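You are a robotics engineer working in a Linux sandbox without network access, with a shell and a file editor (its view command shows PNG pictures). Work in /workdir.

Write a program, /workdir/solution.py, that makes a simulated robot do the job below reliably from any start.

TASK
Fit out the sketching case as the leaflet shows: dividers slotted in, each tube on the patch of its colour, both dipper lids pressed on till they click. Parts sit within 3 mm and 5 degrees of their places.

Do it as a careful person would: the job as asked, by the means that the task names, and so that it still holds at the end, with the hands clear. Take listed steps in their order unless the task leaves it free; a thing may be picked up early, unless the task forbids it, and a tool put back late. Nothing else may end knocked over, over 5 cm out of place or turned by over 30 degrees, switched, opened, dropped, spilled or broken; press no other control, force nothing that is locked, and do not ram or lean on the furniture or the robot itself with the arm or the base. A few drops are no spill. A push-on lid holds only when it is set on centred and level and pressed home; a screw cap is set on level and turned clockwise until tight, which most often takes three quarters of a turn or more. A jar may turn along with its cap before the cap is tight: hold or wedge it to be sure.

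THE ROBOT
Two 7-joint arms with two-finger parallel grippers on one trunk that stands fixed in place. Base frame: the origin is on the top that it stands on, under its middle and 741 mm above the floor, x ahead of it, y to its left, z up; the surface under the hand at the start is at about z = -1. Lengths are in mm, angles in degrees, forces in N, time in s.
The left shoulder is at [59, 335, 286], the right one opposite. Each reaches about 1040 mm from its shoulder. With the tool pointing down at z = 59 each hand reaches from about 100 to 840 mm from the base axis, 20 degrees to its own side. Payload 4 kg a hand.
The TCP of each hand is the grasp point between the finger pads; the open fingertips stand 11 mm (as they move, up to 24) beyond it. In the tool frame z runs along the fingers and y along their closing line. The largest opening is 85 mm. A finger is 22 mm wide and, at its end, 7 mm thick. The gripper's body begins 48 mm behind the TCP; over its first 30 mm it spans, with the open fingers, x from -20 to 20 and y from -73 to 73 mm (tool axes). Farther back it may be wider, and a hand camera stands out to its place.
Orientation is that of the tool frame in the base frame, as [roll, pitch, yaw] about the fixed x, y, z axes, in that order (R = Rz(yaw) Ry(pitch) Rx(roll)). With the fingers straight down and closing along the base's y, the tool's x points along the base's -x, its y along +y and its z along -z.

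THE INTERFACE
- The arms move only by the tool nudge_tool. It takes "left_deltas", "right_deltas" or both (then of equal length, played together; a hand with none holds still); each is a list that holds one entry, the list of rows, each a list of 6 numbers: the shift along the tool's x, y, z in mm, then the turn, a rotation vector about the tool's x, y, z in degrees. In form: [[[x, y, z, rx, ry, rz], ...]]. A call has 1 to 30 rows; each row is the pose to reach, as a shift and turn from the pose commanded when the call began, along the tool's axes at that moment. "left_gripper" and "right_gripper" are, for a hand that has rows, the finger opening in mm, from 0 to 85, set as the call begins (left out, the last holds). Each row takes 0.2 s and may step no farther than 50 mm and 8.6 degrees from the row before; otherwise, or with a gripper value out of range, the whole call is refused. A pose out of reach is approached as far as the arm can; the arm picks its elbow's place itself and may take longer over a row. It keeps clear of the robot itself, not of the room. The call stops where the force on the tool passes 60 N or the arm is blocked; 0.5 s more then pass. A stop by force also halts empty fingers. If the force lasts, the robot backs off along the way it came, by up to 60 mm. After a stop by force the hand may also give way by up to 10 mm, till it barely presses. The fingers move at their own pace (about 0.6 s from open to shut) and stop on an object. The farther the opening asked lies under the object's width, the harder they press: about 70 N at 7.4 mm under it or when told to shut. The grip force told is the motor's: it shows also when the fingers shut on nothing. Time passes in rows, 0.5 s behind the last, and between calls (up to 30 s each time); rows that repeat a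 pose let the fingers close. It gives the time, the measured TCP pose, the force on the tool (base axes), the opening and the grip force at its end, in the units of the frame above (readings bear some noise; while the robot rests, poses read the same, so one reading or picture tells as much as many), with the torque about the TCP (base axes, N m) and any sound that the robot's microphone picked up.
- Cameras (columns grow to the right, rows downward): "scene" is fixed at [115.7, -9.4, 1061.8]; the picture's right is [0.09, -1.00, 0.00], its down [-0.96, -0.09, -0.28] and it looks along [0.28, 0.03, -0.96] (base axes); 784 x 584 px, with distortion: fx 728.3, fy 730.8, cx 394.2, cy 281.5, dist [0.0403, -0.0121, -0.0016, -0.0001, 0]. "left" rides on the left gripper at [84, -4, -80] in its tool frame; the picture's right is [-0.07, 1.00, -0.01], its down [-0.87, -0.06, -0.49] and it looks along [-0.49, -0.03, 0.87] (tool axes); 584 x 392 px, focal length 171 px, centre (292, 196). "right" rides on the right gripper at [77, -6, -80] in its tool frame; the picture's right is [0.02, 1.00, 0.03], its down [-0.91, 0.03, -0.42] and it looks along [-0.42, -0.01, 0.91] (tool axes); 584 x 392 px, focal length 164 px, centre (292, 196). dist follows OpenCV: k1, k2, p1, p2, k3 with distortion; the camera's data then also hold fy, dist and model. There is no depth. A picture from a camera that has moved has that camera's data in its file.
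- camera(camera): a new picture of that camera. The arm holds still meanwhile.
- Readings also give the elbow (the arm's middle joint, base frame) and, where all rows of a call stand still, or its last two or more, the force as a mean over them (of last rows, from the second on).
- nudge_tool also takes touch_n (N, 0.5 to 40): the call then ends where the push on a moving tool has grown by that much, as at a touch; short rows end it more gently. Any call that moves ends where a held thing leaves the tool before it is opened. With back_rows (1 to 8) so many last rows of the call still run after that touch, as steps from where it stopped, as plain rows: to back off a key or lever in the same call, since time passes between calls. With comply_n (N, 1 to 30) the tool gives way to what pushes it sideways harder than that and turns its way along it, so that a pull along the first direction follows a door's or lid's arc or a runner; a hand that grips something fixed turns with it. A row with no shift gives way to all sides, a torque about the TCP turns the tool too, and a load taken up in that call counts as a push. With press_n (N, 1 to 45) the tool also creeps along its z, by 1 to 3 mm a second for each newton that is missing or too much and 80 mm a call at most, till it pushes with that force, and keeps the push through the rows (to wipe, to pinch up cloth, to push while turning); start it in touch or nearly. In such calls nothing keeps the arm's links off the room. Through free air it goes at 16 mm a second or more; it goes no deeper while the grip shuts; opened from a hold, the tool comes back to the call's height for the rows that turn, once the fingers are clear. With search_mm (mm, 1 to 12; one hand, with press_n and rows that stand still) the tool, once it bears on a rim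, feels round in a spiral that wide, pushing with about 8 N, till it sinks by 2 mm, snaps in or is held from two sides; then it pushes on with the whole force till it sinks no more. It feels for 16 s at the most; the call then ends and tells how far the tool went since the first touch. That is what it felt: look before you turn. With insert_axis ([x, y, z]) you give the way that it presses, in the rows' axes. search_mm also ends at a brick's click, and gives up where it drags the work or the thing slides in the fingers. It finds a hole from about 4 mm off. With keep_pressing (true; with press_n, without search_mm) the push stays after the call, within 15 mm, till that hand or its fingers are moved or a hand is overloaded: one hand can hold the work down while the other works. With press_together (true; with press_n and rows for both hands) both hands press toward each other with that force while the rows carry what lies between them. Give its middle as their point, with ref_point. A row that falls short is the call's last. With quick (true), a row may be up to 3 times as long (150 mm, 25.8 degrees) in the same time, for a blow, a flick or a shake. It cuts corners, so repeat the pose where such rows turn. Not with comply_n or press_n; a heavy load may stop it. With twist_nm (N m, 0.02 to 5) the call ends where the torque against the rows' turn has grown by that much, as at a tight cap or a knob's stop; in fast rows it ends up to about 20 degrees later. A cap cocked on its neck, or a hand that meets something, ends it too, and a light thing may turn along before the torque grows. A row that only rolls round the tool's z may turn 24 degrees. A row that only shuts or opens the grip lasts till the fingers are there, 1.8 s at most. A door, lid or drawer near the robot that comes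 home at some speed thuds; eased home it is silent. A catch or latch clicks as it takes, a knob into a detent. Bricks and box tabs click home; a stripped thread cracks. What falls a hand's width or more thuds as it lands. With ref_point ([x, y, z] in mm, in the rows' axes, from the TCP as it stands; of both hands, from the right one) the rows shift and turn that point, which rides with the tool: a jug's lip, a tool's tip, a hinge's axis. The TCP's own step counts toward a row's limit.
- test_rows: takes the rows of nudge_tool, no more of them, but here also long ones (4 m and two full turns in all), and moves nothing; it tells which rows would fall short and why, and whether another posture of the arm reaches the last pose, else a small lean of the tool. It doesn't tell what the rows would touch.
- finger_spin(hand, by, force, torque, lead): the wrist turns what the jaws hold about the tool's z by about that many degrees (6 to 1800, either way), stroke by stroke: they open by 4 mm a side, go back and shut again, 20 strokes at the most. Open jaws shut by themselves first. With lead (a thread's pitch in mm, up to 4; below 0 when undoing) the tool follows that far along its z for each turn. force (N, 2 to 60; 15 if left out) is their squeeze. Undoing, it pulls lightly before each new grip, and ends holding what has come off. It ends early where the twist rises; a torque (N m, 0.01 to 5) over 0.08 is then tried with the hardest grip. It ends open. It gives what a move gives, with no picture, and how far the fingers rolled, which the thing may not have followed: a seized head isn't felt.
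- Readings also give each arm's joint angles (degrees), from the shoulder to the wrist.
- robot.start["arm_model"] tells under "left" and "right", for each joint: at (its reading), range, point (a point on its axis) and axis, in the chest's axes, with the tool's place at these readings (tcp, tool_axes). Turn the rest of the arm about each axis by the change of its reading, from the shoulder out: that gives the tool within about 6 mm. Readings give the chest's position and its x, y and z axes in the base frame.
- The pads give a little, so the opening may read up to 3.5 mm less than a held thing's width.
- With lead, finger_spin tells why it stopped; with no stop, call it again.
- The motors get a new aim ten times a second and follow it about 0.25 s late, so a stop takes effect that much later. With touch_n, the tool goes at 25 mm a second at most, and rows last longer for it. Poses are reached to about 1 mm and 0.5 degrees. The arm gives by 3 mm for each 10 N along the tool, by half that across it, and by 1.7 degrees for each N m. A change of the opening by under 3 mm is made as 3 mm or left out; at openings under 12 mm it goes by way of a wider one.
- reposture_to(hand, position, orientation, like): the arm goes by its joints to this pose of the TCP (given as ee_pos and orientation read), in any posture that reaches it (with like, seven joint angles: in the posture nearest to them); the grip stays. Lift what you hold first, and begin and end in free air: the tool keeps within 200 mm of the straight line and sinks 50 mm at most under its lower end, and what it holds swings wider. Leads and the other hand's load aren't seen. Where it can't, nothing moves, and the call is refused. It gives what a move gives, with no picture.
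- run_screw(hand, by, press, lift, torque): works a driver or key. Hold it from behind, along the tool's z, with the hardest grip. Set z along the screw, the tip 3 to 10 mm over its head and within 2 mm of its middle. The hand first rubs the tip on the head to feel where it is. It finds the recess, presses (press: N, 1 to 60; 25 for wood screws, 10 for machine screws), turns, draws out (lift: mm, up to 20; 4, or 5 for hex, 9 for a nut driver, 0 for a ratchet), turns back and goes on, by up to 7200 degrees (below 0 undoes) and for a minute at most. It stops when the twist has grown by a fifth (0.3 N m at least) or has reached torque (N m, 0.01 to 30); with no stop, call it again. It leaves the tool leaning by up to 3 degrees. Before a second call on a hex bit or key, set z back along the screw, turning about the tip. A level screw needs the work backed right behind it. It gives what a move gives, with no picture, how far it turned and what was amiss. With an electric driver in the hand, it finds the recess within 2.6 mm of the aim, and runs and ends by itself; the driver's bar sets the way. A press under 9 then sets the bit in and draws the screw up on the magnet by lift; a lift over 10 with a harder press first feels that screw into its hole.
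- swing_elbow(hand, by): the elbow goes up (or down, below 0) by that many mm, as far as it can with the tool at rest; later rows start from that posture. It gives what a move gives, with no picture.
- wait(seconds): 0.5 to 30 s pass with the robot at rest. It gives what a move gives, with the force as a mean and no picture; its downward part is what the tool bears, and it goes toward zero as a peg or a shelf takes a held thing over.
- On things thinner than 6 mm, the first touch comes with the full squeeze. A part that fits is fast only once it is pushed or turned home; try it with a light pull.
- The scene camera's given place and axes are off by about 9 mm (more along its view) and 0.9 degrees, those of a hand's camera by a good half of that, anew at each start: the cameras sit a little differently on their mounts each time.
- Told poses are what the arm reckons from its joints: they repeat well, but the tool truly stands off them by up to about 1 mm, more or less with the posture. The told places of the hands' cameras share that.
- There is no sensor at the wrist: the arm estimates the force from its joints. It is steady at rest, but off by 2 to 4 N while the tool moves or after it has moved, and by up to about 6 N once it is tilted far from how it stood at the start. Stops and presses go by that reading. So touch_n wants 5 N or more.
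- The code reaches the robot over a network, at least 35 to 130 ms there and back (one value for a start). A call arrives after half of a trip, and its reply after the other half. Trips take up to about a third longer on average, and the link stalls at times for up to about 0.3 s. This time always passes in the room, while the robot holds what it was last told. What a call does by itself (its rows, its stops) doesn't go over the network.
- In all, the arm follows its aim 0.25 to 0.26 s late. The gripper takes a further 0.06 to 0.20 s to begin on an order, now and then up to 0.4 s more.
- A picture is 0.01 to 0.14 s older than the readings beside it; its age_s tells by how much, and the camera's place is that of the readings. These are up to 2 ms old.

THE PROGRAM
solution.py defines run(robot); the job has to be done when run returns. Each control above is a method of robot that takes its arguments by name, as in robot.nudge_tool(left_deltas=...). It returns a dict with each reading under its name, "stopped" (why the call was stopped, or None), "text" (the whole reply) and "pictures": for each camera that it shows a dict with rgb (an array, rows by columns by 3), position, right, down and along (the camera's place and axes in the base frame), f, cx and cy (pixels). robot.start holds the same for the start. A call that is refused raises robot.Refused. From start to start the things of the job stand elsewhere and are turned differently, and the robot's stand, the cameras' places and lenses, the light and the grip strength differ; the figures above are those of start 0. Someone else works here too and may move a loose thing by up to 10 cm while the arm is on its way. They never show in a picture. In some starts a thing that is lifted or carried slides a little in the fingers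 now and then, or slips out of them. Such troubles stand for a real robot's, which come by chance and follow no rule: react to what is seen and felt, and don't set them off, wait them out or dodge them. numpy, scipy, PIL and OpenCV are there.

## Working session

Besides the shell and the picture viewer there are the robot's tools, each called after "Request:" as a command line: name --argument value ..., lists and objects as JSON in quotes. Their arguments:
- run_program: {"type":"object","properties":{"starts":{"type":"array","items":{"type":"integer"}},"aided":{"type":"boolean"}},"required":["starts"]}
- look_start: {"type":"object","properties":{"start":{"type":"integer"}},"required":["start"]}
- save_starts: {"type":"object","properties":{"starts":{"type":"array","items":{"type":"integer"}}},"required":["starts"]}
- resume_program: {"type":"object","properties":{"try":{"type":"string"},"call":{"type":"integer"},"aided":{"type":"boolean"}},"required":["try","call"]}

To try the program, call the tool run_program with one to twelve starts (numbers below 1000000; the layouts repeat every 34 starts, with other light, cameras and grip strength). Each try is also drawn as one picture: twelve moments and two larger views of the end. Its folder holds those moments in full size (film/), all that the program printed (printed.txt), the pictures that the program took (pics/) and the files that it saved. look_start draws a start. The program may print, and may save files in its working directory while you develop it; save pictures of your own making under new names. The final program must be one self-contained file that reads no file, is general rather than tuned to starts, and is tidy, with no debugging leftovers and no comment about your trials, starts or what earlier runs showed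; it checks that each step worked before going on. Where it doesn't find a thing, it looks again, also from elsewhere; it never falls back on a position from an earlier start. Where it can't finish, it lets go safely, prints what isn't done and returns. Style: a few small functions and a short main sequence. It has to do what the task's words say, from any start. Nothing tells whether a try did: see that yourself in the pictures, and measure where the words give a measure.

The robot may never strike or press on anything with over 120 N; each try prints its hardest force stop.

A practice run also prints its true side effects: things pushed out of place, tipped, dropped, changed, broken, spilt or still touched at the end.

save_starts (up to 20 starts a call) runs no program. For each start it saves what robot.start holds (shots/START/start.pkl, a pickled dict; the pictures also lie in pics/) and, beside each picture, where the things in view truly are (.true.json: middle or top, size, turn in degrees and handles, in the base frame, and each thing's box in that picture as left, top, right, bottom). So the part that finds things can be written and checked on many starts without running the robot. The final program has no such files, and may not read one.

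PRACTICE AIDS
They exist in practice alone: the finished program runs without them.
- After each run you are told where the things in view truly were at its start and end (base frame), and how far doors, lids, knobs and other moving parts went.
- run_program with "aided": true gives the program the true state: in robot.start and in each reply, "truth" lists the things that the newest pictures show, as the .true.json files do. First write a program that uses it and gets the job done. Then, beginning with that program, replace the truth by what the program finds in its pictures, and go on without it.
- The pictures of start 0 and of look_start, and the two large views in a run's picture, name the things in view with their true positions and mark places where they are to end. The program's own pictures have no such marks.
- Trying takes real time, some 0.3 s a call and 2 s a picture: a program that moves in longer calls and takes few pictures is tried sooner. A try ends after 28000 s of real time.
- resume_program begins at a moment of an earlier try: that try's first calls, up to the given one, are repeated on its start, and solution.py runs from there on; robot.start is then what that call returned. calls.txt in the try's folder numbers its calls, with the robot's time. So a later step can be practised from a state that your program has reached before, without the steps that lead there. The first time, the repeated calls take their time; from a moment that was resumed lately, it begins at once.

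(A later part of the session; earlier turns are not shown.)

Request:
run_program --starts '[1,2,3,4,5,7,9,10,11,12,13,19]' --aided true

```text
start 1: the program ran to its end; ended at 150 s after 95 calls; force stops 0; side effects: none; picture: runs/010_start1/film.png
truly, at the start (base frame, mm): long divider middle [469.0, 241.0, 20.0], turned 7.0 degrees; long divider middle [465.0, 276.0, 20.0], turned -173.0 degrees; short divider middle [460.0, 315.0, 20.0], turned -173.0 degrees; short divider middle [456.0, 353.0, 20.0], turned -173.0 degrees; short divider middle [451.0, 391.0, 20.0], turned -173.0 degrees; short divider middle [447.0, 429.0, 20.0], turned 7.0 degrees; yellow gouache tube middle [469.0, -233.0, 13.0], turned 171.0 degrees; red gouache tube middle [408.0, -250.0, 13.0], turned -172.0 degrees; blue gouache tube middle [269.0, -134.0, 3.0], turned 15.0 degrees; green gouache tube middle [288.0, -261.0, 9.0], turned -32.0 degrees; white gouache tube middle [585.0, -250.0, 13.0], turned 121.0 degrees; water dipper middle [448.0, -102.0, 17.0], turned 93.0 degrees; travel brush middle [310.0, 342.0, 15.0], turned 97.0 degrees; water dipper middle [597.0, -168.0, 17.0], turned -2.0 degrees; travel brush middle [261.0, 337.0, 15.0], turned 97.0 degrees; round sponge middle [340.0, -157.0, 14.0]
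truly, at the end (base frame, mm): long divider middle [469.0, 241.0, 20.0], turned 7.0 degrees; long divider middle [465.0, 276.0, 20.0], turned -173.0 degrees; short divider middle [460.0, 315.0, 20.0], turned -173.0 degrees; short divider middle [456.0, 353.0, 20.0], turned -173.0 degrees; short divider middle [451.0, 391.0, 20.0], turned -173.0 degrees; short divider middle [447.0, 429.0, 20.0], turned 7.0 degrees; yellow gouache tube middle [469.0, -233.0, 13.0], turned 171.0 degrees; red gouache tube middle [408.0, -250.0, 13.0], turned -172.0 degrees; blue gouache tube middle [269.0, -134.0, 3.0], turned 15.0 degrees; green gouache tube middle [288.0, -261.0, 9.0], turned -32.0 degrees; white gouache tube middle [585.0, -250.0, 13.0], turned 121.0 degrees; water dipper middle [448.0, -102.0, 17.0], turned 93.0 degrees; travel brush middle [310.0, 342.0, 15.0], turned 97.0 degrees; water dipper middle [597.0, -168.0, 17.0], turned -2.0 degrees; travel brush middle [261.0, 337.0, 15.0], turned 97.0 degrees; round sponge middle [340.0, -157.0, 14.0]
real 134 32

start 2: the program ran to its end; ended at 168 s after 95 calls; force stops 0; side effects: none; picture: runs/010_start2/film.png
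truly, at the start (base frame, mm): long divider middle [470.0, 179.0, 29.0], turned -5.0 degrees; long divider middle [473.0, 216.0, 29.0], turned 175.0 degrees; short divider middle [477.0, 257.0, 29.0], turned -5.0 degrees; short divider middle [480.0, 298.0, 29.0], turned -5.0 degrees; short divider middle [484.0, 338.0, 29.0], turned -5.0 degrees; short divider middle [487.0, 378.0, 29.0], turned -5.0 degrees; yellow gouache tube middle [295.0, -334.0, 22.0], turned -10.0 degrees; red gouache tube middle [596.0, -355.0, 17.0], turned 112.0 degrees; blue gouache tube middle [233.0, -321.0, 22.0], turned 144.0 degrees; green gouache tube middle [463.0, -328.0, 22.0], turned -135.0 degrees; white gouache tube middle [380.0, -349.0, 22.0], turned 48.0 degrees; water dipper middle [202.0, -305.0, 26.0], turned -73.0 degrees; travel brush middle [326.0, 318.0, 24.0], turned 85.0 degrees; water dipper middle [213.0, -247.0, 26.0], turned -18.0 degrees; travel brush middle [275.0, 322.0, 24.0], turned 85.0 degrees; round sponge middle [527.0, -262.0, 23.0]
truly, at the end (base frame, mm): long divider middle [470.0, 179.0, 29.0], turned -5.0 degrees; long divider middle [473.0, 216.0, 29.0], turned 175.0 degrees; short divider middle [477.0, 257.0, 29.0], turned -5.0 degrees; short divider middle [480.0, 298.0, 29.0], turned -5.0 degrees; short divider middle [484.0, 338.0, 29.0], turned -5.0 degrees; short divider middle [487.0, 378.0, 29.0], turned -5.0 degrees; yellow gouache tube middle [295.0, -334.0, 22.0], turned -10.0 degrees; red gouache tube middle [596.0, -355.0, 17.0], turned 112.0 degrees; blue gouache tube middle [233.0, -321.0, 22.0], turned 144.0 degrees; green gouache tube middle [463.0, -328.0, 22.0], turned -135.0 degrees; white gouache tube middle [380.0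, -349.0, 22.0], turned 48.0 degrees; water dipper middle [202.0, -305.0, 26.0], turned -73.0 degrees; travel brush middle [326.0, 318.0, 24.0], turned 85.0 degrees; water dipper middle [213.0, -247.0, 26.0], turned -18.0 degrees; travel brush middle [275.0, 322.0, 24.0], turned 85.0 degrees; round sponge middle [527.0, -262.0, 23.0]
real 144 31

start 3: the program ran to its end; ended at 169 s after 95 calls; force stops 0; side effects: none; picture: runs/010_start3/film.png
truly, at the start (base frame, mm): long divider middle [455.0, 259.0, 26.0], turned 6.0 degrees; long divider middle [451.0, 296.0, 26.0], turned -174.0 degrees; short divider middle [447.0, 336.0, 26.0], turned 6.0 degrees; short divider middle [442.0, 376.0, 26.0], turned -174.0 degrees; short divider middle [438.0, 416.0, 26.0], turned 6.0 degrees; short divider middle [433.0, 456.0, 26.0], turned -174.0 degrees; yellow gouache tube middle [471.0, -255.0, 20.0], turned 6.0 degrees; red gouache tube middle [282.0, -254.0, 20.0], turned -77.0 degrees; blue gouache tube middle [524.0, -250.0, 20.0], turned 23.0 degrees; green gouache tube middle [629.0, -240.0, 20.0], turned -6.0 degrees; white gouache tube middle [398.0, -264.0, 20.0], turned 6.0 degrees; water dipper middle [348.0, -174.0, 23.0], turned -24.0 degrees; travel brush middle [289.0, 366.0, 21.0], turned 96.0 degrees; water dipper middle [572.0, -145.0, 23.0], turned 80.0 degrees; travel brush middle [239.0, 360.0, 21.0], turned 96.0 degrees; round sponge middle [461.0, -148.0, 21.0]
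truly, at the end (base frame, mm): long divider middle [455.0, 259.0, 26.0], turned 6.0 degrees; long divider middle [451.0, 296.0, 26.0], turned -174.0 degrees; short divider middle [447.0, 336.0, 26.0], turned 6.0 degrees; short divider middle [442.0, 376.0, 26.0], turned -174.0 degrees; short divider middle [438.0, 416.0, 26.0], turned 6.0 degrees; short divider middle [433.0, 456.0, 26.0], turned -174.0 degrees; yellow gouache tube middle [471.0, -255.0, 20.0], turned 6.0 degrees; red gouache tube middle [282.0, -254.0, 20.0], turned -77.0 degrees; blue gouache tube middle [524.0, -250.0, 20.0], turned 23.0 degrees; green gouache tube middle [629.0, -240.0, 20.0], turned -6.0 degrees; white gouache tube middle [398.0, -264.0, 20.0], turned 6.0 degrees; water dipper middle [348.0, -174.0, 23.0], turned -24.0 degrees; travel brush middle [289.0, 366.0, 21.0], turned 96.0 degrees; water dipper middle [572.0, -145.0, 23.0], turned 80.0 degrees; travel brush middle [239.0, 360.0, 21.0], turned 96.0 degrees; round sponge middle [461.0, -148.0, 21.0]
real 146 32

start 4: the program ran to its end; ended at 167 s after 95 calls; force stops 0; side effects: none; picture: runs/010_start4/film.png
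truly, at the start (base frame, mm): long divider middle [534.0, 226.0, 25.0], turned 4.0 degrees; long divider middle [531.0, 261.0, 25.0], turned -176.0 degrees; short divider middle [528.0, 301.0, 25.0], turned -176.0 degrees; short divider middle [525.0, 339.0, 25.0], turned -176.0 degrees; short divider middle [522.0, 378.0, 25.0], turned -176.0 degrees; short divider middle [520.0, 417.0, 25.0], turned 4.0 degrees; yellow gouache tube middle [667.0, -252.0, 18.0], turned -26.0 degrees; red gouache tube middle [519.0, -274.0, 18.0], turned 135.0 degrees; blue gouache tube middle [312.0, -18.0, 7.0], turned 2.0 degrees; green gouache tube middle [600.0, -267.0, 18.0], turned -49.0 degrees; white gouache tube middle [454.0, -287.0, 18.0], turned 143.0 degrees; water dipper middle [511.0, -188.0, 22.0], turned -112.0 degrees; travel brush middle [377.0, 335.0, 20.0], turned 94.0 degrees; water dipper middle [669.0, -103.0, 22.0], turned -156.0 degrees; travel brush middle [329.0, 325.0, 20.0], turned 94.0 degrees; round sponge middle [572.0, -138.0, 19.0]
truly, at the end (base frame, mm): long divider middle [534.0, 226.0, 25.0], turned 4.0 degrees; long divider middle [531.0, 261.0, 25.0], turned -176.0 degrees; short divider middle [528.0, 301.0, 25.0], turned -176.0 degrees; short divider middle [525.0, 339.0, 25.0], turned -176.0 degrees; short divider middle [522.0, 378.0, 25.0], turned -176.0 degrees; short divider middle [520.0, 417.0, 25.0], turned 4.0 degrees; yellow gouache tube middle [667.0, -252.0, 18.0], turned -26.0 degrees; red gouache tube middle [519.0, -274.0, 18.0], turned 135.0 degrees; blue gouache tube middle [312.0, -18.0, 7.0], turned 2.0 degrees; green gouache tube middle [600.0, -267.0, 18.0], turned -49.0 degrees; white gouache tube middle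 [454.0, -287.0, 18.0], turned 143.0 degrees; water dipper middle [511.0, -188.0, 22.0], turned -112.0 degrees; travel brush middle [377.0, 335.0, 20.0], turned 94.0 degrees; water dipper middle [669.0, -103.0, 22.0], turned -156.0 degrees; travel brush middle [329.0, 325.0, 20.0], turned 94.0 degrees; round sponge middle [572.0, -138.0, 19.0]
real 145 32

start 5: the program ran to its end; ended at 174 s after 95 calls; force stops 0; side effects: none; picture: runs/010_start5/film.png
truly, at the start (base frame, mm): long divider middle [439.0, 235.0, 23.0], turned -174.0 degrees; long divider middle [435.0, 272.0, 23.0], turned -174.0 degrees; short divider middle [431.0, 314.0, 23.0], turned -174.0 degrees; short divider middle [427.0, 354.0, 23.0], turned 6.0 degrees; short divider middle [423.0, 395.0, 23.0], turned 6.0 degrees; short divider middle [419.0, 435.0, 23.0], turned -174.0 degrees; yellow gouache tube middle [525.0, -273.0, 16.0], turned 44.0 degrees; red gouache tube middle [643.0, -209.0, 11.0], turned 161.0 degrees; blue gouache tube middle [386.0, -296.0, 16.0], turned -1.0 degrees; green gouache tube middle [311.0, -300.0, 16.0], turned 163.0 degrees; white gouache tube middle [456.0, -274.0, 16.0], turned 179.0 degrees; water dipper middle [292.0, -195.0, 20.0], turned 75.0 degrees; travel brush middle [271.0, 346.0, 18.0], turned 96.0 degrees; water dipper middle [606.0, -299.0, 20.0], turned -6.0 degrees; travel brush middle [220.0, 341.0, 18.0], turned 96.0 degrees; round sponge middle [542.0, -125.0, 17.0]
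truly, at the end (base frame, mm): long divider middle [439.0, 235.0, 23.0], turned -174.0 degrees; long divider middle [435.0, 272.0, 23.0], turned -174.0 degrees; short divider middle [431.0, 314.0, 23.0], turned -174.0 degrees; short divider middle [427.0, 354.0, 23.0], turned 6.0 degrees; short divider middle [423.0, 395.0, 23.0], turned 6.0 degrees; short divider middle [419.0, 435.0, 23.0], turned -174.0 degrees; yellow gouache tube middle [525.0, -273.0, 16.0], turned 44.0 degrees; red gouache tube middle [643.0, -209.0, 11.0], turned 161.0 degrees; blue gouache tube middle [386.0, -296.0, 16.0], turned -1.0 degrees; green gouache tube middle [311.0, -300.0, 16.0], turned 163.0 degrees; white gouache tube middle [456.0, -274.0, 16.0], turned 179.0 degrees; water dipper middle [292.0, -195.0, 20.0], turned 75.0 degrees; travel brush middle [271.0, 346.0, 18.0], turned 96.0 degrees; water dipper middle [606.0, -299.0, 20.0], turned -6.0 degrees; travel brush middle [220.0, 341.0, 18.0], turned 96.0 degrees; round sponge middle [542.0, -125.0, 17.0]
STOP left stopped in row 5 (left hand): the arm was blocked (upper arm on something outside); the commanded pose is now the measured one [319.2 327.2 372.5] [ 37.4  -9.6  30.2 101.9   5.   86.7 -13.7]
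OFF left go [310.  333.7 380. ] [319.2 327.2 372.5] [ 0.2 -0.2  1.4] [ 37.4  -9.6  30.2 101.9   5.   86.7 -13.7]
real 153 30

start 7: the program ran to its end; ended at 148 s after 95 calls; force stops 0; side effects: none; picture: runs/010_start7/film.png
truly, at the start (base frame, mm): long divider middle [522.0, 193.0, 26.0], turned -4.0 degrees; long divider middle [525.0, 229.0, 26.0], turned 176.0 degrees; short divider middle [527.0, 269.0, 26.0], turned -4.0 degrees; short divider middle [522.0, 308.0, 26.0], turned 176.0 degrees; short divider middle [533.0, 347.0, 26.0], turned -4.0 degrees; short divider middle [535.0, 386.0, 26.0], turned 176.0 degrees; yellow gouache tube middle [362.0, -306.0, 19.0], turned 164.0 degrees; red gouache tube middle [607.0, -387.0, 8.0], turned -74.0 degrees; blue gouache tube middle [246.0, -318.0, 14.0], turned -30.0 degrees; green gouache tube middle [422.0, -254.0, 19.0], turned -4.0 degrees; white gouache tube middle [533.0, -302.0, 19.0], turned -111.0 degrees; water dipper middle [473.0, -160.0, 22.0], turned 36.0 degrees; travel brush middle [382.0, 325.0, 20.0], turned 86.0 degrees; water dipper middle [310.0, -205.0, 22.0], turned 114.0 degrees; travel brush middle [332.0, 329.0, 21.0], turned -94.0 degrees; round sponge middle [520.0, -227.0, 20.0]
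truly, at the end (base frame, mm): long divider middle [522.0, 193.0, 26.0], turned -4.0 degrees; long divider middle [525.0, 229.0, 26.0], turned 176.0 degrees; short divider middle [527.0, 269.0, 26.0], turned -4.0 degrees; short divider middle [522.0, 308.0, 26.0], turned 176.0 degrees; short divider middle [533.0, 347.0, 26.0], turned -4.0 degrees; short divider middle [535.0, 386.0, 26.0], turned 176.0 degrees; yellow gouache tube middle [362.0, -306.0, 19.0], turned 164.0 degrees; red gouache tube middle [607.0, -387.0, 8.0], turned -74.0 degrees; blue gouache tube middle [246.0, -318.0, 14.0], turned -30.0 degrees; green gouache tube middle [422.0, -254.0, 19.0], turned -4.0 degrees; white gouache tube middle [533.0, -302.0, 19.0], turned -111.0 degrees; water dipper middle [473.0, -160.0, 22.0], turned 36.0 degrees; travel brush middle [382.0, 325.0, 20.0], turned 86.0 degrees; water dipper middle [310.0, -205.0, 22.0], turned 114.0 degrees; travel brush middle [332.0, 329.0, 21.0], turned -94.0 degrees; round sponge middle [520.0, -227.0, 20.0]
real 135 32

start 9: the program ran to its end; ended at 156 s after 97 calls; force stops 0; side effects: none; picture: runs/010_start9/film.png
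truly, at the start (base frame, mm): long divider middle [496.0, 198.0, 25.0], turned 2.0 degrees; long divider middle [495.0, 234.0, 25.0], turned -178.0 degrees; short divider middle [493.0, 274.0, 25.0], turned -178.0 degrees; short divider middle [484.0, 305.0, 25.0], turned -172.0 degrees; short divider middle [491.0, 351.0, 25.0], turned 2.0 degrees; short divider middle [489.0, 390.0, 25.0], turned 2.0 degrees; yellow gouache tube middle [467.0, -321.0, 18.0], turned 157.0 degrees; red gouache tube middle [536.0, -293.0, 18.0], turned -5.0 degrees; blue gouache tube middle [277.0, -335.0, 8.0], turned 8.0 degrees; green gouache tube middle [629.0, -299.0, 18.0], turned -15.0 degrees; white gouache tube middle [409.0, -294.0, 18.0], turned 156.0 degrees; water dipper middle [642.0, -193.0, 21.0], turned -70.0 degrees; travel brush middle [343.0, 314.0, 19.0], turned 92.0 degrees; water dipper middle [541.0, -196.0, 21.0], turned 59.0 degrees; travel brush middle [294.0, 312.0, 19.0], turned 92.0 degrees; round sponge middle [485.0, -209.0, 19.0]
truly, at the end (base frame, mm): long divider middle [496.0, 198.0, 25.0], turned 2.0 degrees; long divider middle [495.0, 234.0, 25.0], turned -178.0 degrees; short divider middle [493.0, 274.0, 25.0], turned -178.0 degrees; short divider middle [484.0, 305.0, 25.0], turned -172.0 degrees; short divider middle [491.0, 351.0, 25.0], turned 2.0 degrees; short divider middle [489.0, 390.0, 25.0], turned 2.0 degrees; yellow gouache tube middle [467.0, -321.0, 18.0], turned 157.0 degrees; red gouache tube middle [536.0, -293.0, 18.0], turned -5.0 degrees; blue gouache tube middle [277.0, -335.0, 8.0], turned 8.0 degrees; green gouache tube middle [629.0, -299.0, 18.0], turned -15.0 degrees; white gouache tube middle [409.0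, -294.0, 18.0], turned 156.0 degrees; water dipper middle [642.0, -193.0, 21.0], turned -70.0 degrees; travel brush middle [343.0, 314.0, 19.0], turned 92.0 degrees; water dipper middle [541.0, -196.0, 21.0], turned 59.0 degrees; travel brush middle [294.0, 312.0, 19.0], turned 92.0 degrees; round sponge middle [485.0, -209.0, 19.0]
STOP left stopped in row 6 (left hand): the arm was blocked (upper arm on something outside); the commanded pose is now the measured one [317.  297.9 373.3] [ 32.5  -8.4  21.3 101.5   3.2  86.8 -13.7]
OFF left go [310.  302.6 380. ] [317.  297.9 373.3] [-0.3 -1.9  0.7] [ 32.5  -8.4  21.3 101.5   3.2  86.8 -13.7]
real 145 32

start 10: the program ran to its end; ended at 179 s after 95 calls; force stops 0; side effects: none; picture: runs/010_start10/film.png
truly, at the start (base frame, mm): long divider middle [338.0, 224.0, 23.0], turned -179.0 degrees; long divider middle [358.0, 272.0, 22.0], turned -179.0 degrees; short divider middle [352.0, 305.0, 26.0], turned 4.0 degrees; short divider middle [349.0, 344.0, 26.0], turned -176.0 degrees; short divider middle [346.0, 382.0, 26.0], turned -176.0 degrees; short divider middle [344.0, 421.0, 26.0], turned 4.0 degrees; yellow gouache tube middle [254.0, -271.0, 19.0], turned -67.0 degrees; red gouache tube middle [552.0, -314.0, 8.0], turned -8.0 degrees; blue gouache tube middle [147.0, -293.0, 8.0], turned -15.0 degrees; green gouache tube middle [366.0, -257.0, 19.0], turned -36.0 degrees; white gouache tube middle [424.0, -245.0, 19.0], turned -27.0 degrees; water dipper middle [244.0, -189.0, 22.0], turned -9.0 degrees; travel brush middle [201.0, 340.0, 20.0], turned 94.0 degrees; water dipper middle [470.0, -106.0, 22.0], turned -164.0 degrees; travel brush middle [153.0, 336.0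, 20.0], turned 94.0 degrees; round sponge middle [159.0, 87.0, 20.0]
truly, at the end (base frame, mm): long divider middle [338.0, 224.0, 23.0], turned -179.0 degrees; long divider middle [358.0, 272.0, 22.0], turned -179.0 degrees; short divider middle [352.0, 305.0, 26.0], turned 4.0 degrees; short divider middle [349.0, 344.0, 26.0], turned -176.0 degrees; short divider middle [346.0, 382.0, 26.0], turned -176.0 degrees; short divider middle [344.0, 421.0, 26.0], turned 4.0 degrees; yellow gouache tube middle [254.0, -271.0, 19.0], turned -67.0 degrees; red gouache tube middle [552.0, -314.0, 8.0], turned -8.0 degrees; blue gouache tube middle [147.0, -293.0, 8.0], turned -15.0 degrees; green gouache tube middle [366.0, -257.0, 19.0], turned -36.0 degrees; white gouache tube middle [424.0, -245.0, 19.0], turned -27.0 degrees; water dipper middle [244.0, -189.0, 22.0], turned -9.0 degrees; travel brush middle [201.0, 340.0, 20.0], turned 94.0 degrees; water dipper middle [470.0, -106.0, 22.0], turned -164.0 degrees; travel brush middle [153.0, 336.0, 20.0], turned 94.0 degrees; round sponge middle [159.0, 87.0, 20.0]
real 156 30

start 11: the program ran to its end; ended at 166 s after 93 calls; force stops 0; side effects: none; picture: runs/010_start11/film.png
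truly, at the start (base frame, mm): long divider middle [369.0, 231.0, 30.0], turned -176.0 degrees; long divider middle [366.0, 267.0, 30.0], turned -176.0 degrees; short divider middle [363.0, 307.0, 30.0], turned 4.0 degrees; short divider middle [360.0, 347.0, 30.0], turned -176.0 degrees; short divider middle [357.0, 386.0, 30.0], turned -176.0 degrees; short divider middle [354.0, 425.0, 30.0], turned -176.0 degrees; yellow gouache tube middle [286.0, -273.0, 23.0], turned 173.0 degrees; red gouache tube middle [509.0, -286.0, 23.0], turned -122.0 degrees; blue gouache tube middle [208.0, -316.0, 23.0], turned -170.0 degrees; green gouache tube middle [397.0, -351.0, 12.0], turned 99.0 degrees; white gouache tube middle [376.0, -257.0, 23.0], turned 133.0 degrees; water dipper middle [166.0, -71.0, 27.0], turned -6.0 degrees; travel brush middle [209.0, 342.0, 25.0], turned -86.0 degrees; water dipper middle [501.0, -167.0, 27.0], turned -91.0 degrees; travel brush middle [159.0, 338.0, 25.0], turned 94.0 degrees; round sponge middle [433.0, -180.0, 24.0]
truly, at the end (base frame, mm): long divider middle [369.0, 231.0, 30.0], turned -176.0 degrees; long divider middle [366.0, 267.0, 30.0], turned -176.0 degrees; short divider middle [363.0, 307.0, 30.0], turned 4.0 degrees; short divider middle [360.0, 347.0, 30.0], turned -176.0 degrees; short divider middle [357.0, 386.0, 30.0], turned -176.0 degrees; short divider middle [354.0, 425.0, 30.0], turned -176.0 degrees; yellow gouache tube middle [286.0, -273.0, 23.0], turned 173.0 degrees; red gouache tube middle [509.0, -286.0, 23.0], turned -122.0 degrees; blue gouache tube middle [208.0, -316.0, 23.0], turned -170.0 degrees; green gouache tube middle [397.0, -351.0, 12.0], turned 99.0 degrees; white gouache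 tube middle [376.0, -257.0, 23.0], turned 133.0 degrees; water dipper middle [166.0, -71.0, 27.0], turned -6.0 degrees; travel brush middle [209.0, 342.0, 25.0], turned -86.0 degrees; water dipper middle [501.0, -167.0, 27.0], turned -91.0 degrees; travel brush middle [159.0, 338.0, 25.0], turned 94.0 degrees; round sponge middle [433.0, -180.0, 24.0]
real 149 29

start 12: the program ran to its end; ended at 177 s after 95 calls; force stops 0; side effects: none; picture: runs/010_start12/film.png
truly, at the start (base frame, mm): long divider middle [395.0, 230.0, 24.0], turned -170.0 degrees; long divider middle [392.0, 272.0, 27.0], turned -174.0 degrees; short divider middle [388.0, 311.0, 27.0], turned 6.0 degrees; short divider middle [384.0, 349.0, 27.0], turned 6.0 degrees; short divider middle [380.0, 387.0, 27.0], turned -174.0 degrees; short divider middle [376.0, 425.0, 27.0], turned -174.0 degrees; yellow gouache tube middle [310.0, -214.0, 21.0], turned 88.0 degrees; red gouache tube middle [547.0, -265.0, 21.0], turned 66.0 degrees; blue gouache tube middle [235.0, -342.0, 11.0], turned -120.0 degrees; green gouache tube middle [450.0, -259.0, 21.0], turned 159.0 degrees; white gouache tube middle [385.0, -252.0, 21.0], turned 158.0 degrees; water dipper middle [541.0, 112.0, 24.0], turned -83.0 degrees; travel brush middle [237.0, 340.0, 22.0], turned 96.0 degrees; water dipper middle [572.0, -168.0, 24.0], turned -174.0 degrees; travel brush middle [189.0, 335.0, 22.0], turned 96.0 degrees; round sponge middle [476.0, -150.0, 22.0]
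truly, at the end (base frame, mm): long divider middle [395.0, 230.0, 24.0], turned -170.0 degrees; long divider middle [392.0, 272.0, 27.0], turned -174.0 degrees; short divider middle [388.0, 311.0, 27.0], turned 6.0 degrees; short divider middle [384.0, 349.0, 27.0], turned 6.0 degrees; short divider middle [380.0, 387.0, 27.0], turned -174.0 degrees; short divider middle [376.0, 425.0, 27.0], turned -174.0 degrees; yellow gouache tube middle [310.0, -214.0, 21.0], turned 88.0 degrees; red gouache tube middle [547.0, -265.0, 21.0], turned 66.0 degrees; blue gouache tube middle [235.0, -342.0, 11.0], turned -120.0 degrees; green gouache tube middle [450.0, -259.0, 21.0], turned 159.0 degrees; white gouache tube middle [385.0, -252.0, 21.0], turned 158.0 degrees; water dipper middle [541.0, 112.0, 24.0], turned -83.0 degrees; travel brush middle [237.0, 340.0, 22.0], turned 96.0 degrees; water dipper middle [572.0, -168.0, 24.0], turned -174.0 degrees; travel brush middle [189.0, 335.0, 22.0], turned 96.0 degrees; round sponge middle [476.0, -150.0, 22.0]
real 156 30

start 13: the program ran to its end; ended at 168 s after 97 calls; force stops 0; side effects: none; picture: runs/010_start13/film.png
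truly, at the start (base frame, mm): long divider middle [464.0, 208.0, 30.0], turned -177.0 degrees; long divider middle [462.0, 244.0, 30.0], turned -177.0 degrees; short divider middle [460.0, 285.0, 30.0], turned 3.0 degrees; short divider middle [458.0, 325.0, 30.0], turned 3.0 degrees; short divider middle [456.0, 364.0, 30.0], turned -177.0 degrees; short divider middle [454.0, 404.0, 30.0], turned 3.0 degrees; yellow gouache tube middle [382.0, -301.0, 23.0], turned 7.0 degrees; red gouache tube middle [645.0, -247.0, 18.0], turned 142.0 degrees; blue gouache tube middle [277.0, -300.0, 23.0], turned 145.0 degrees; green gouache tube middle [529.0, -284.0, 23.0], turned -26.0 degrees; white gouache tube middle [449.0, -297.0, 23.0], turned 157.0 degrees; water dipper middle [519.0, -216.0, 26.0], turned -18.0 degrees; travel brush middle [306.0, 324.0, 24.0], turned 93.0 degrees; water dipper middle [609.0, -73.0, 26.0], turned -114.0 degrees; travel brush middle [256.0, 315.0, 24.0], turned 93.0 degrees; round sponge middle [270.0, -213.0, 24.0]
truly, at the end (base frame, mm): long divider middle [464.0, 208.0, 30.0], turned -177.0 degrees; long divider middle [462.0, 244.0, 30.0], turned -177.0 degrees; short divider middle [460.0, 285.0, 30.0], turned 3.0 degrees; short divider middle [458.0, 325.0, 30.0], turned 3.0 degrees; short divider middle [456.0, 364.0, 30.0], turned -177.0 degrees; short divider middle [454.0, 404.0, 30.0], turned 3.0 degrees; yellow gouache tube middle [382.0, -301.0, 23.0], turned 7.0 degrees; red gouache tube middle [645.0, -247.0, 18.0], turned 142.0 degrees; blue gouache tube middle [277.0, -300.0, 23.0], turned 145.0 degrees; green gouache tube middle [529.0, -284.0, 23.0], turned -26.0 degrees; white gouache tube middle [449.0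, -297.0, 23.0], turned 157.0 degrees; water dipper middle [519.0, -216.0, 26.0], turned -18.0 degrees; travel brush middle [306.0, 324.0, 24.0], turned 93.0 degrees; water dipper middle [609.0, -73.0, 26.0], turned -114.0 degrees; travel brush middle [256.0, 315.0, 24.0], turned 93.0 degrees; round sponge middle [270.0, -213.0, 24.0]
STOP left stopped in row 5 (left hand): the arm was blocked (upper arm on something outside); the commanded pose is now the measured one [320.7 309.1 373.5] [ 33.7  -8.6  24.3 101.5   3.8  86.4 -12.1]
OFF left go [310.  315.7 380. ] [320.7 309.1 373.5] [ 1.3 -1.  -0.6] [ 33.7  -8.6  24.3 101.5   3.8  86.4 -12.1]
real 150 31

start 19: the program ran to its end; ended at 156 s after 94 calls; force stops 0; side effects: none; picture: runs/010_start19/film.png
truly, at the start (base frame, mm): long divider middle [501.0, -230.0, 28.0], turned 1.0 degrees; long divider middle [501.0, -268.0, 28.0], turned 1.0 degrees; short divider middle [502.0, -309.0, 28.0], turned 1.0 degrees; short divider middle [502.0, -350.0, 28.0], turned 1.0 degrees; short divider middle [503.0, -390.0, 28.0], turned 1.0 degrees; short divider middle [503.0, -431.0, 28.0], turned 1.0 degrees; yellow gouache tube middle [586.0, 278.0, 21.0], turned 169.0 degrees; red gouache tube middle [325.0, 287.0, 9.0], turned 176.0 degrees; blue gouache tube middle [683.0, 274.0, 21.0], turned -94.0 degrees; green gouache tube middle [414.0, 164.0, 21.0], turned 98.0 degrees; white gouache tube middle [517.0, 272.0, 21.0], turned -50.0 degrees; water dipper middle [437.0, 235.0, 25.0], turned 114.0 degrees; travel brush middle [657.0, -355.0, 23.0], turned -89.0 degrees; water dipper middle [687.0, 339.0, 25.0], turned -161.0 degrees; travel brush middle [709.0, -354.0, 23.0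], turned -89.0 degrees; round sponge middle [371.0, 68.0, 22.0]
truly, at the end (base frame, mm): long divider middle [501.0, -230.0, 28.0], turned 1.0 degrees; long divider middle [501.0, -268.0, 28.0], turned 1.0 degrees; short divider middle [502.0, -309.0, 28.0], turned 1.0 degrees; short divider middle [502.0, -350.0, 28.0], turned 1.0 degrees; short divider middle [503.0, -390.0, 28.0], turned 1.0 degrees; short divider middle [503.0, -431.0, 28.0], turned 1.0 degrees; yellow gouache tube middle [586.0, 278.0, 21.0], turned 169.0 degrees; red gouache tube middle [325.0, 287.0, 9.0], turned 176.0 degrees; blue gouache tube middle [683.0, 274.0, 21.0], turned -94.0 degrees; green gouache tube middle [414.0, 164.0, 21.0], turned 98.0 degrees; white gouache tube middle [517.0, 272.0, 21.0], turned -50.0 degrees; water dipper middle [437.0, 235.0, 25.0], turned 114.0 degrees; travel brush middle [657.0, -355.0, 23.0], turned -89.0 degrees; water dipper middle [687.0, 339.0, 25.0], turned -161.0 degrees; travel brush middle [709.0, -354.0, 23.0], turned -89.0 degrees; round sponge middle [371.0, 68.0, 22.0]
no turn pose
OFF left go [696.4 129.5 300. ] [696.2 130.  288.8] [ 0.  -2.1 -0.8] [ 17.1  63.8 -12.7   3.   12.4 112.9  72.2]
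real 138 31
```

```bash
cd /workdir && ls && cat geo.py mont.py
```

```text
cal0.pkl
coarse.pkl
geo.py
mont.py
pics
runs
shots
solution.py
src
start0
t_cal.py
t_coarse.py
t_ortho.py
tab.py
v
import numpy as np, cv2, pickle, json
np.set_printoptions(suppress=True,precision=2,linewidth=200)
def camR(p): return np.array([p['right'],p['down'],p['along']],float)
def K(p): return np.array([[p['f'],0,p['cx']],[0,p.get('fy',p['f']),p['cy']],[0,0,1.]])
def proj(p,X):
    X=np.atleast_2d(X).astype(float); c=(X-np.array(p['position']))@camR(p).T
    if 'dist' in p:
        return cv2.projectPoints(c,np.zeros(3),np.zeros(3),K(p),np.array(p['dist'],float))[0][:,0]
    return c[:,:2]/c[:,2:]*p['f']+[p['cx'],p['cy']]
def ray(p,uv):
    uv=np.atleast_2d(uv).astype(float)
    n=cv2.undistortPoints(uv[:,None],K(p),np.array(p.get('dist',[0]*5),float))[:,0]
    d=np.c_[n,np.ones(len(n))]@camR(p); return d/np.linalg.norm(d,axis=1,keepdims=True)
def onz(p,uv,z):
    d=ray(p,uv); o=np.array(p['position']); return o+d*((z-o[2])/d[:,2:])
def tri(ps,uvs):
    A=np.zeros((3,3));b=np.zeros(3)
    for p,uv in zip(ps,uvs):
        d=ray(p,uv)[0];M=np.eye(3)-np.outer(d,d);A+=M;b+=M@np.array(p['position'])
    return np.linalg.solve(A,b)
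def start(s): return pickle.load(open(f'/workdir/shots/{s}/start.pkl','rb'))
def load(path):
    p=json.load(open(path.replace('.png','.json'))); p['rgb']=cv2.imread(path)[:,:,::-1].copy()
    for k in ('position','right','down','along'): p[k]=np.array(p[k],float)
    return p
import sys, cv2, numpy as np
def mont(files, cols, out, scale=1.0, labels=None):
    ims=[cv2.imread(f) if isinstance(f,str) else f for f in files]
    ims=[cv2.resize(i,None,fx=scale,fy=scale,interpolation=cv2.INTER_AREA if scale<1 else cv2.INTER_CUBIC) for i in ims]
    h=max(i.shape[0] for i in ims); w=max(i.shape[1] for i in ims)
    rows=(len(ims)+cols-1)//cols
    M=np.zeros((rows*h,cols*w,3),np.uint8)
    for k,i in enumerate(ims):
        if labels: cv2.putText(i,str(labels[k]),(5,20),cv2.FONT_HERSHEY_SIMPLEX,0.7,(0,0,255),2)
        M[k//cols*h:k//cols*h+i.shape[0],k%cols*w:k%cols*w+i.shape[1]]=i
    cv2.imwrite(out,M)
if __name__=='__main__':
    mont(sys.argv[4:],int(sys.argv[2]),sys.argv[1],float(sys.argv[3]))
```

```bash
cd /workdir && cat src/collect.py
```

```text
import numpy as np, pickle, cv2, time
from scipy.spatial.transform import Rotation
np.set_printoptions(suppress=True,precision=1,linewidth=200)
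LOG=open('log.txt','w')
def log(*a): print(*a,file=LOG,flush=True)
def turn(v): return cv2.Rodrigues(np.radians(np.asarray(v,float)))[0]
def rotvec(R): return Rotation.from_matrix(R).as_rotvec(degrees=True)
def wrap(a): return (a+180)%360-180
def down(az,lean=0.): return turn([0,0,az])@turn([0,-lean,0])@np.diag([1.,-1,-1])
def split(R):
    ax=np.cross([0,0,-1],R[:,2]);s=np.linalg.norm(ax)
    tilt=ax/max(s,1e-9)*np.degrees(np.arctan2(s,-R[2,2]))
    x=turn(-tilt)@R[:,0]
    return tilt,np.degrees(np.arctan2(x[1],x[0]))
class Arm:
    def __init__(s,robot,name):
        s.r=robot;s.n=name;s.m={k:np.array(v,float) for k,v in robot.start['arm_model'][name].items()}
        s.chest=np.array(robot.start['chest position']);s.side=1 if name=='left' else -1
        s.base=s.m['point'][0]+s.chest;s.j3=0
        s.take(robot.start);s.views=[]
    def take(s,L):
        s.last=L;s.p=np.array(L[s.n+'_ee_pos'],float);s.R=Rotation.from_euler('xyz',L[s.n+'_orientation'],degrees=True).as_matrix()
        s.q=np.array(L[s.n+'_joint angles']);s.F=np.array(L[s.n+'_contact_force']);s.w=L[s.n+'_width'];s.elbow=np.array(L[s.n+'_elbow'])
        if L['stopped']: print('STOP',s.n,L['stopped'],s.p,s.q)
        return L
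    def az(s,p): return np.degrees(np.arctan2(p[1]-s.base[1],p[0]-s.base[0]))
    def fk(s,q):
        R,t=np.eye(3),s.chest.copy();P=[];A=[]
        for pt,ax,d in zip(s.m['point'],s.m['axis'],q-s.m['at']):
            P.append(R@pt+t);A.append(R@ax);R=R@turn(ax*d);t=P[-1]-R@pt
        return R@s.m['tcp']+t,R@s.m['tool_axes'].T,np.array(P),np.array(A)
    def ik(s,p,R):
        w=p-310*R[:,2];a=s.az(w)
        q=np.array([-s.side*a,35,s.j3,100,0,45,s.side*wrap(a-split(R)[1])])
        free=[0,1,3,4,5,6]
        for _ in range(30):
            p1,R1,P,A=s.fk(q);e=np.r_[p-p1,300*np.radians(rotvec(R@R1.T))]
            if np.linalg.norm(e)<.3:
                q[6]=wrap(q[6])
                return q if (q>s.m['range'][:,0]+[5,5,5,20,5,122,8]).all() and (q<s.m['range'][:,1]-5).all() else None
            J=np.r_[np.cross(A,p1-P).T,300*A.T][:,free]
            q[free]+=np.degrees(np.linalg.solve(J.T@J+100*np.eye(6),J.T@e)).clip(-25,25)
    def show(s,tag,p,R):
        log(s.n,tag,p,'err',s.p-p,rotvec(s.R@R.T),'F',s.F,'J',s.q,s.last['stopped'],'t',s.last['t'])
        if np.linalg.norm(s.p-p)>4 or np.linalg.norm(s.F)>9: print('OFF',s.n,tag,p,s.p,s.F,s.q)
    def go(s,p,R=None):
        R=s.R if R is None else R
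        d=s.R.T@(p-s.p);w=rotvec(s.R.T@R)
        n=max(1,int(np.ceil(max(np.linalg.norm(d)/45,np.linalg.norm(w)/8.))))
        s.take(s.r.nudge_tool(**{s.n+'_deltas':[[(np.r_[d,w]*min(1,(k+1)/n)).tolist() for k in range(n+1)]]}));s.show('go',p,R)
    def travel(s,p,R,C,Y):
        q=s.ik(p,R)
        if q is None: log('unreachable',p);return False
        if abs(q[6]-s.q[6])>30 or abs(s.q[2]-s.j3)>20:
            l=Y.T@(p-C);m=C+Y@np.array([l[0].clip(-60,40),l[1].clip(-200,120),max(l[2],110)])
            v=(m-s.base)[:2];r=np.linalg.norm(v);m[:2]=s.base[:2]+v/r*r.clip(360,580)
            s.go(m,turn([0,0,s.az(m)-s.az(s.p)])@s.R)
            R2=turn([0,0,s.az(m)-s.az(p)])@R;q=s.ik(m,R2)
            if q is None: print('no turn pose');return False
            if 1:
                try: s.take(s.r.reposture_to(hand=s.n,position=m.tolist(),orientation=Rotation.from_matrix(R2).as_euler('xyz',degrees=True).tolist(),like=q.tolist()));s.show('repost',m,R2)
                except s.r.Refused as e: print('refused',e,m,q,s.q);return False
        s.go(p,R);return True
    def pic(s,tag=''):
        v=s.r.camera(camera=s.n)['pictures'][s.n];v.update(p=s.p,R=s.R,w=s.w,tag=tag,hand=s.n)
        s.views.append(v);return v
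def huemap(rgb,h,w=22,smin=.4):
    hsv=cv2.cvtColor(rgb.astype(np.float32)/255,cv2.COLOR_RGB2HSV)
    dh=np.abs((hsv[...,0]-h+180)%360-180)
    return (np.clip(1.5-dh/w,0,1)*np.clip((hsv[...,1]-smin)/.15,0,1)*(hsv[...,2]>.12)).astype(np.float32)
def find(p):
    xs=np.arange(100.,900,4);ys=np.arange(-500.,500,4);X,Y=np.meshgrid(xs,ys,indexing='ij')
    c=(np.stack([X,Y,0*X+12],-1)-p['position'])@np.array([p['right'],p['down'],p['along']]).T
    uv=(c[...,:2]/np.maximum(c[...,2:],1)*p['f']+[p['cx'],p['cy']]).astype(np.float32)
    im=cv2.remap(p['rgb'],uv[...,0],uv[...,1],cv2.INTER_LINEAR)
    maps=[huemap(im,h,smin=.5 if h==50 else .35) for h in (50,0,230,125)]
    best=(0,);g=np.arange(-35,36)*4.;U,V=np.meshgrid(g,g,indexing='ij')
    for yaw in [*range(-14,15,2),*range(166,195,2)]:
        c,s=np.cos(np.radians(yaw)),np.sin(np.radians(yaw));x=c*U+s*V;y=-s*U+c*V;sc=0
        for k,m in enumerate(maps):
            ker=(((48-abs(x))/4).clip(0,1)*((21-abs(y-52.6*(2-k)))/4).clip(0,1)).astype(np.float32)
            sc=sc+cv2.filter2D(m,-1,ker/ker.sum(),borderType=cv2.BORDER_CONSTANT)
        i,j=np.unravel_index(sc.argmax(),sc.shape)
        if sc[i,j]>best[0]: best=(sc[i,j],xs[i]-55*c,ys[j]-55*s,yaw)
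    return best
def run(robot):
    t0=time.time()
    L=Arm(robot,'left');R=Arm(robot,'right')
    sc,x,y,yaw=max(find(robot.start['pictures'][h]) for h in ('left','right'))
    C=np.array([x,y,12.]);Y=turn([0,0,yaw]);at=lambda x,y,z:C+Y@[x,y,z]
    rack,loose=(L,R) if abs(yaw)<90 else (R,L)
    rack.j3=15;loose.j3=-20
    def park(A):
        p=at(0,290 if A is rack else -330,0);p=p+Y[:,0]*(310-p[0])/Y[0,0];p[2]=380
        A.go(np.r_[A.p[:2],max(A.p[2],300)])
        A.travel(p,down(yaw if abs(yaw)<90 else yaw-180),C,Y)
    def look(A,tag,target,rng,az,lean=0):
        for le in (lean,lean/2,0):
            Rr=down(az,le);p=target-Rr@[80-rng*.17,0,rng*.985-80]
            if A.travel(p,Rr,C,Y): return A.pic(tag)
    loose.go(np.array([400,loose.side*330,330.]))
    rack.go(at(0,100,300))
    for A in (rack,loose):
        a=A.az(C)
        for rng,rel,lean in [(260,130,10),(170,90,25),(170,20,-10),(200,-60,25),(170,-100,0),(190,-150,20)]:
            look(A,'cal',at(35,15,0),rng,a-A.side*rel,lean)
        out=yaw if abs(yaw)<90 else yaw-180
        if A is rack:
            look(A,'rack',at(30,150,15),160,yaw-90,0)
            look(A,'rack',at(30,240,15),150,yaw-90,0)
            look(A,'rack',at(-120,240,15),170,yaw-90,0)
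            look(A,'rack',at(0,280,15),240,out,0)
            look(A,'rack',at(60 if out==yaw else 0,330,15),150,out,0)
            look(A,'rack',at(60 if out==yaw else 0,200,15),150,out,0)
        else:
            for x,y in [(130,-250),(0,-280),(-130,-230),(-150,-60),(130,-60)]: look(A,'survey',at(x,y,0),270,yaw+90,0)
            for x,y in [(150,-130),(150,-260),(40,-280),(40,-170),(-70,-170),(-70,-280),(-170,-250),(-170,-130),(-170,0)]: look(A,'low',at(x,y,0),170,yaw+90,0)
        park(A)
    pickle.dump(dict(views=L.views+R.views,C=C,yaw=yaw,start=robot.start,scene=robot.camera(camera='scene')['pictures']['scene']),open('views.pkl','wb'))
    print('real',round(time.time()-t0),len(L.views+R.views))
```

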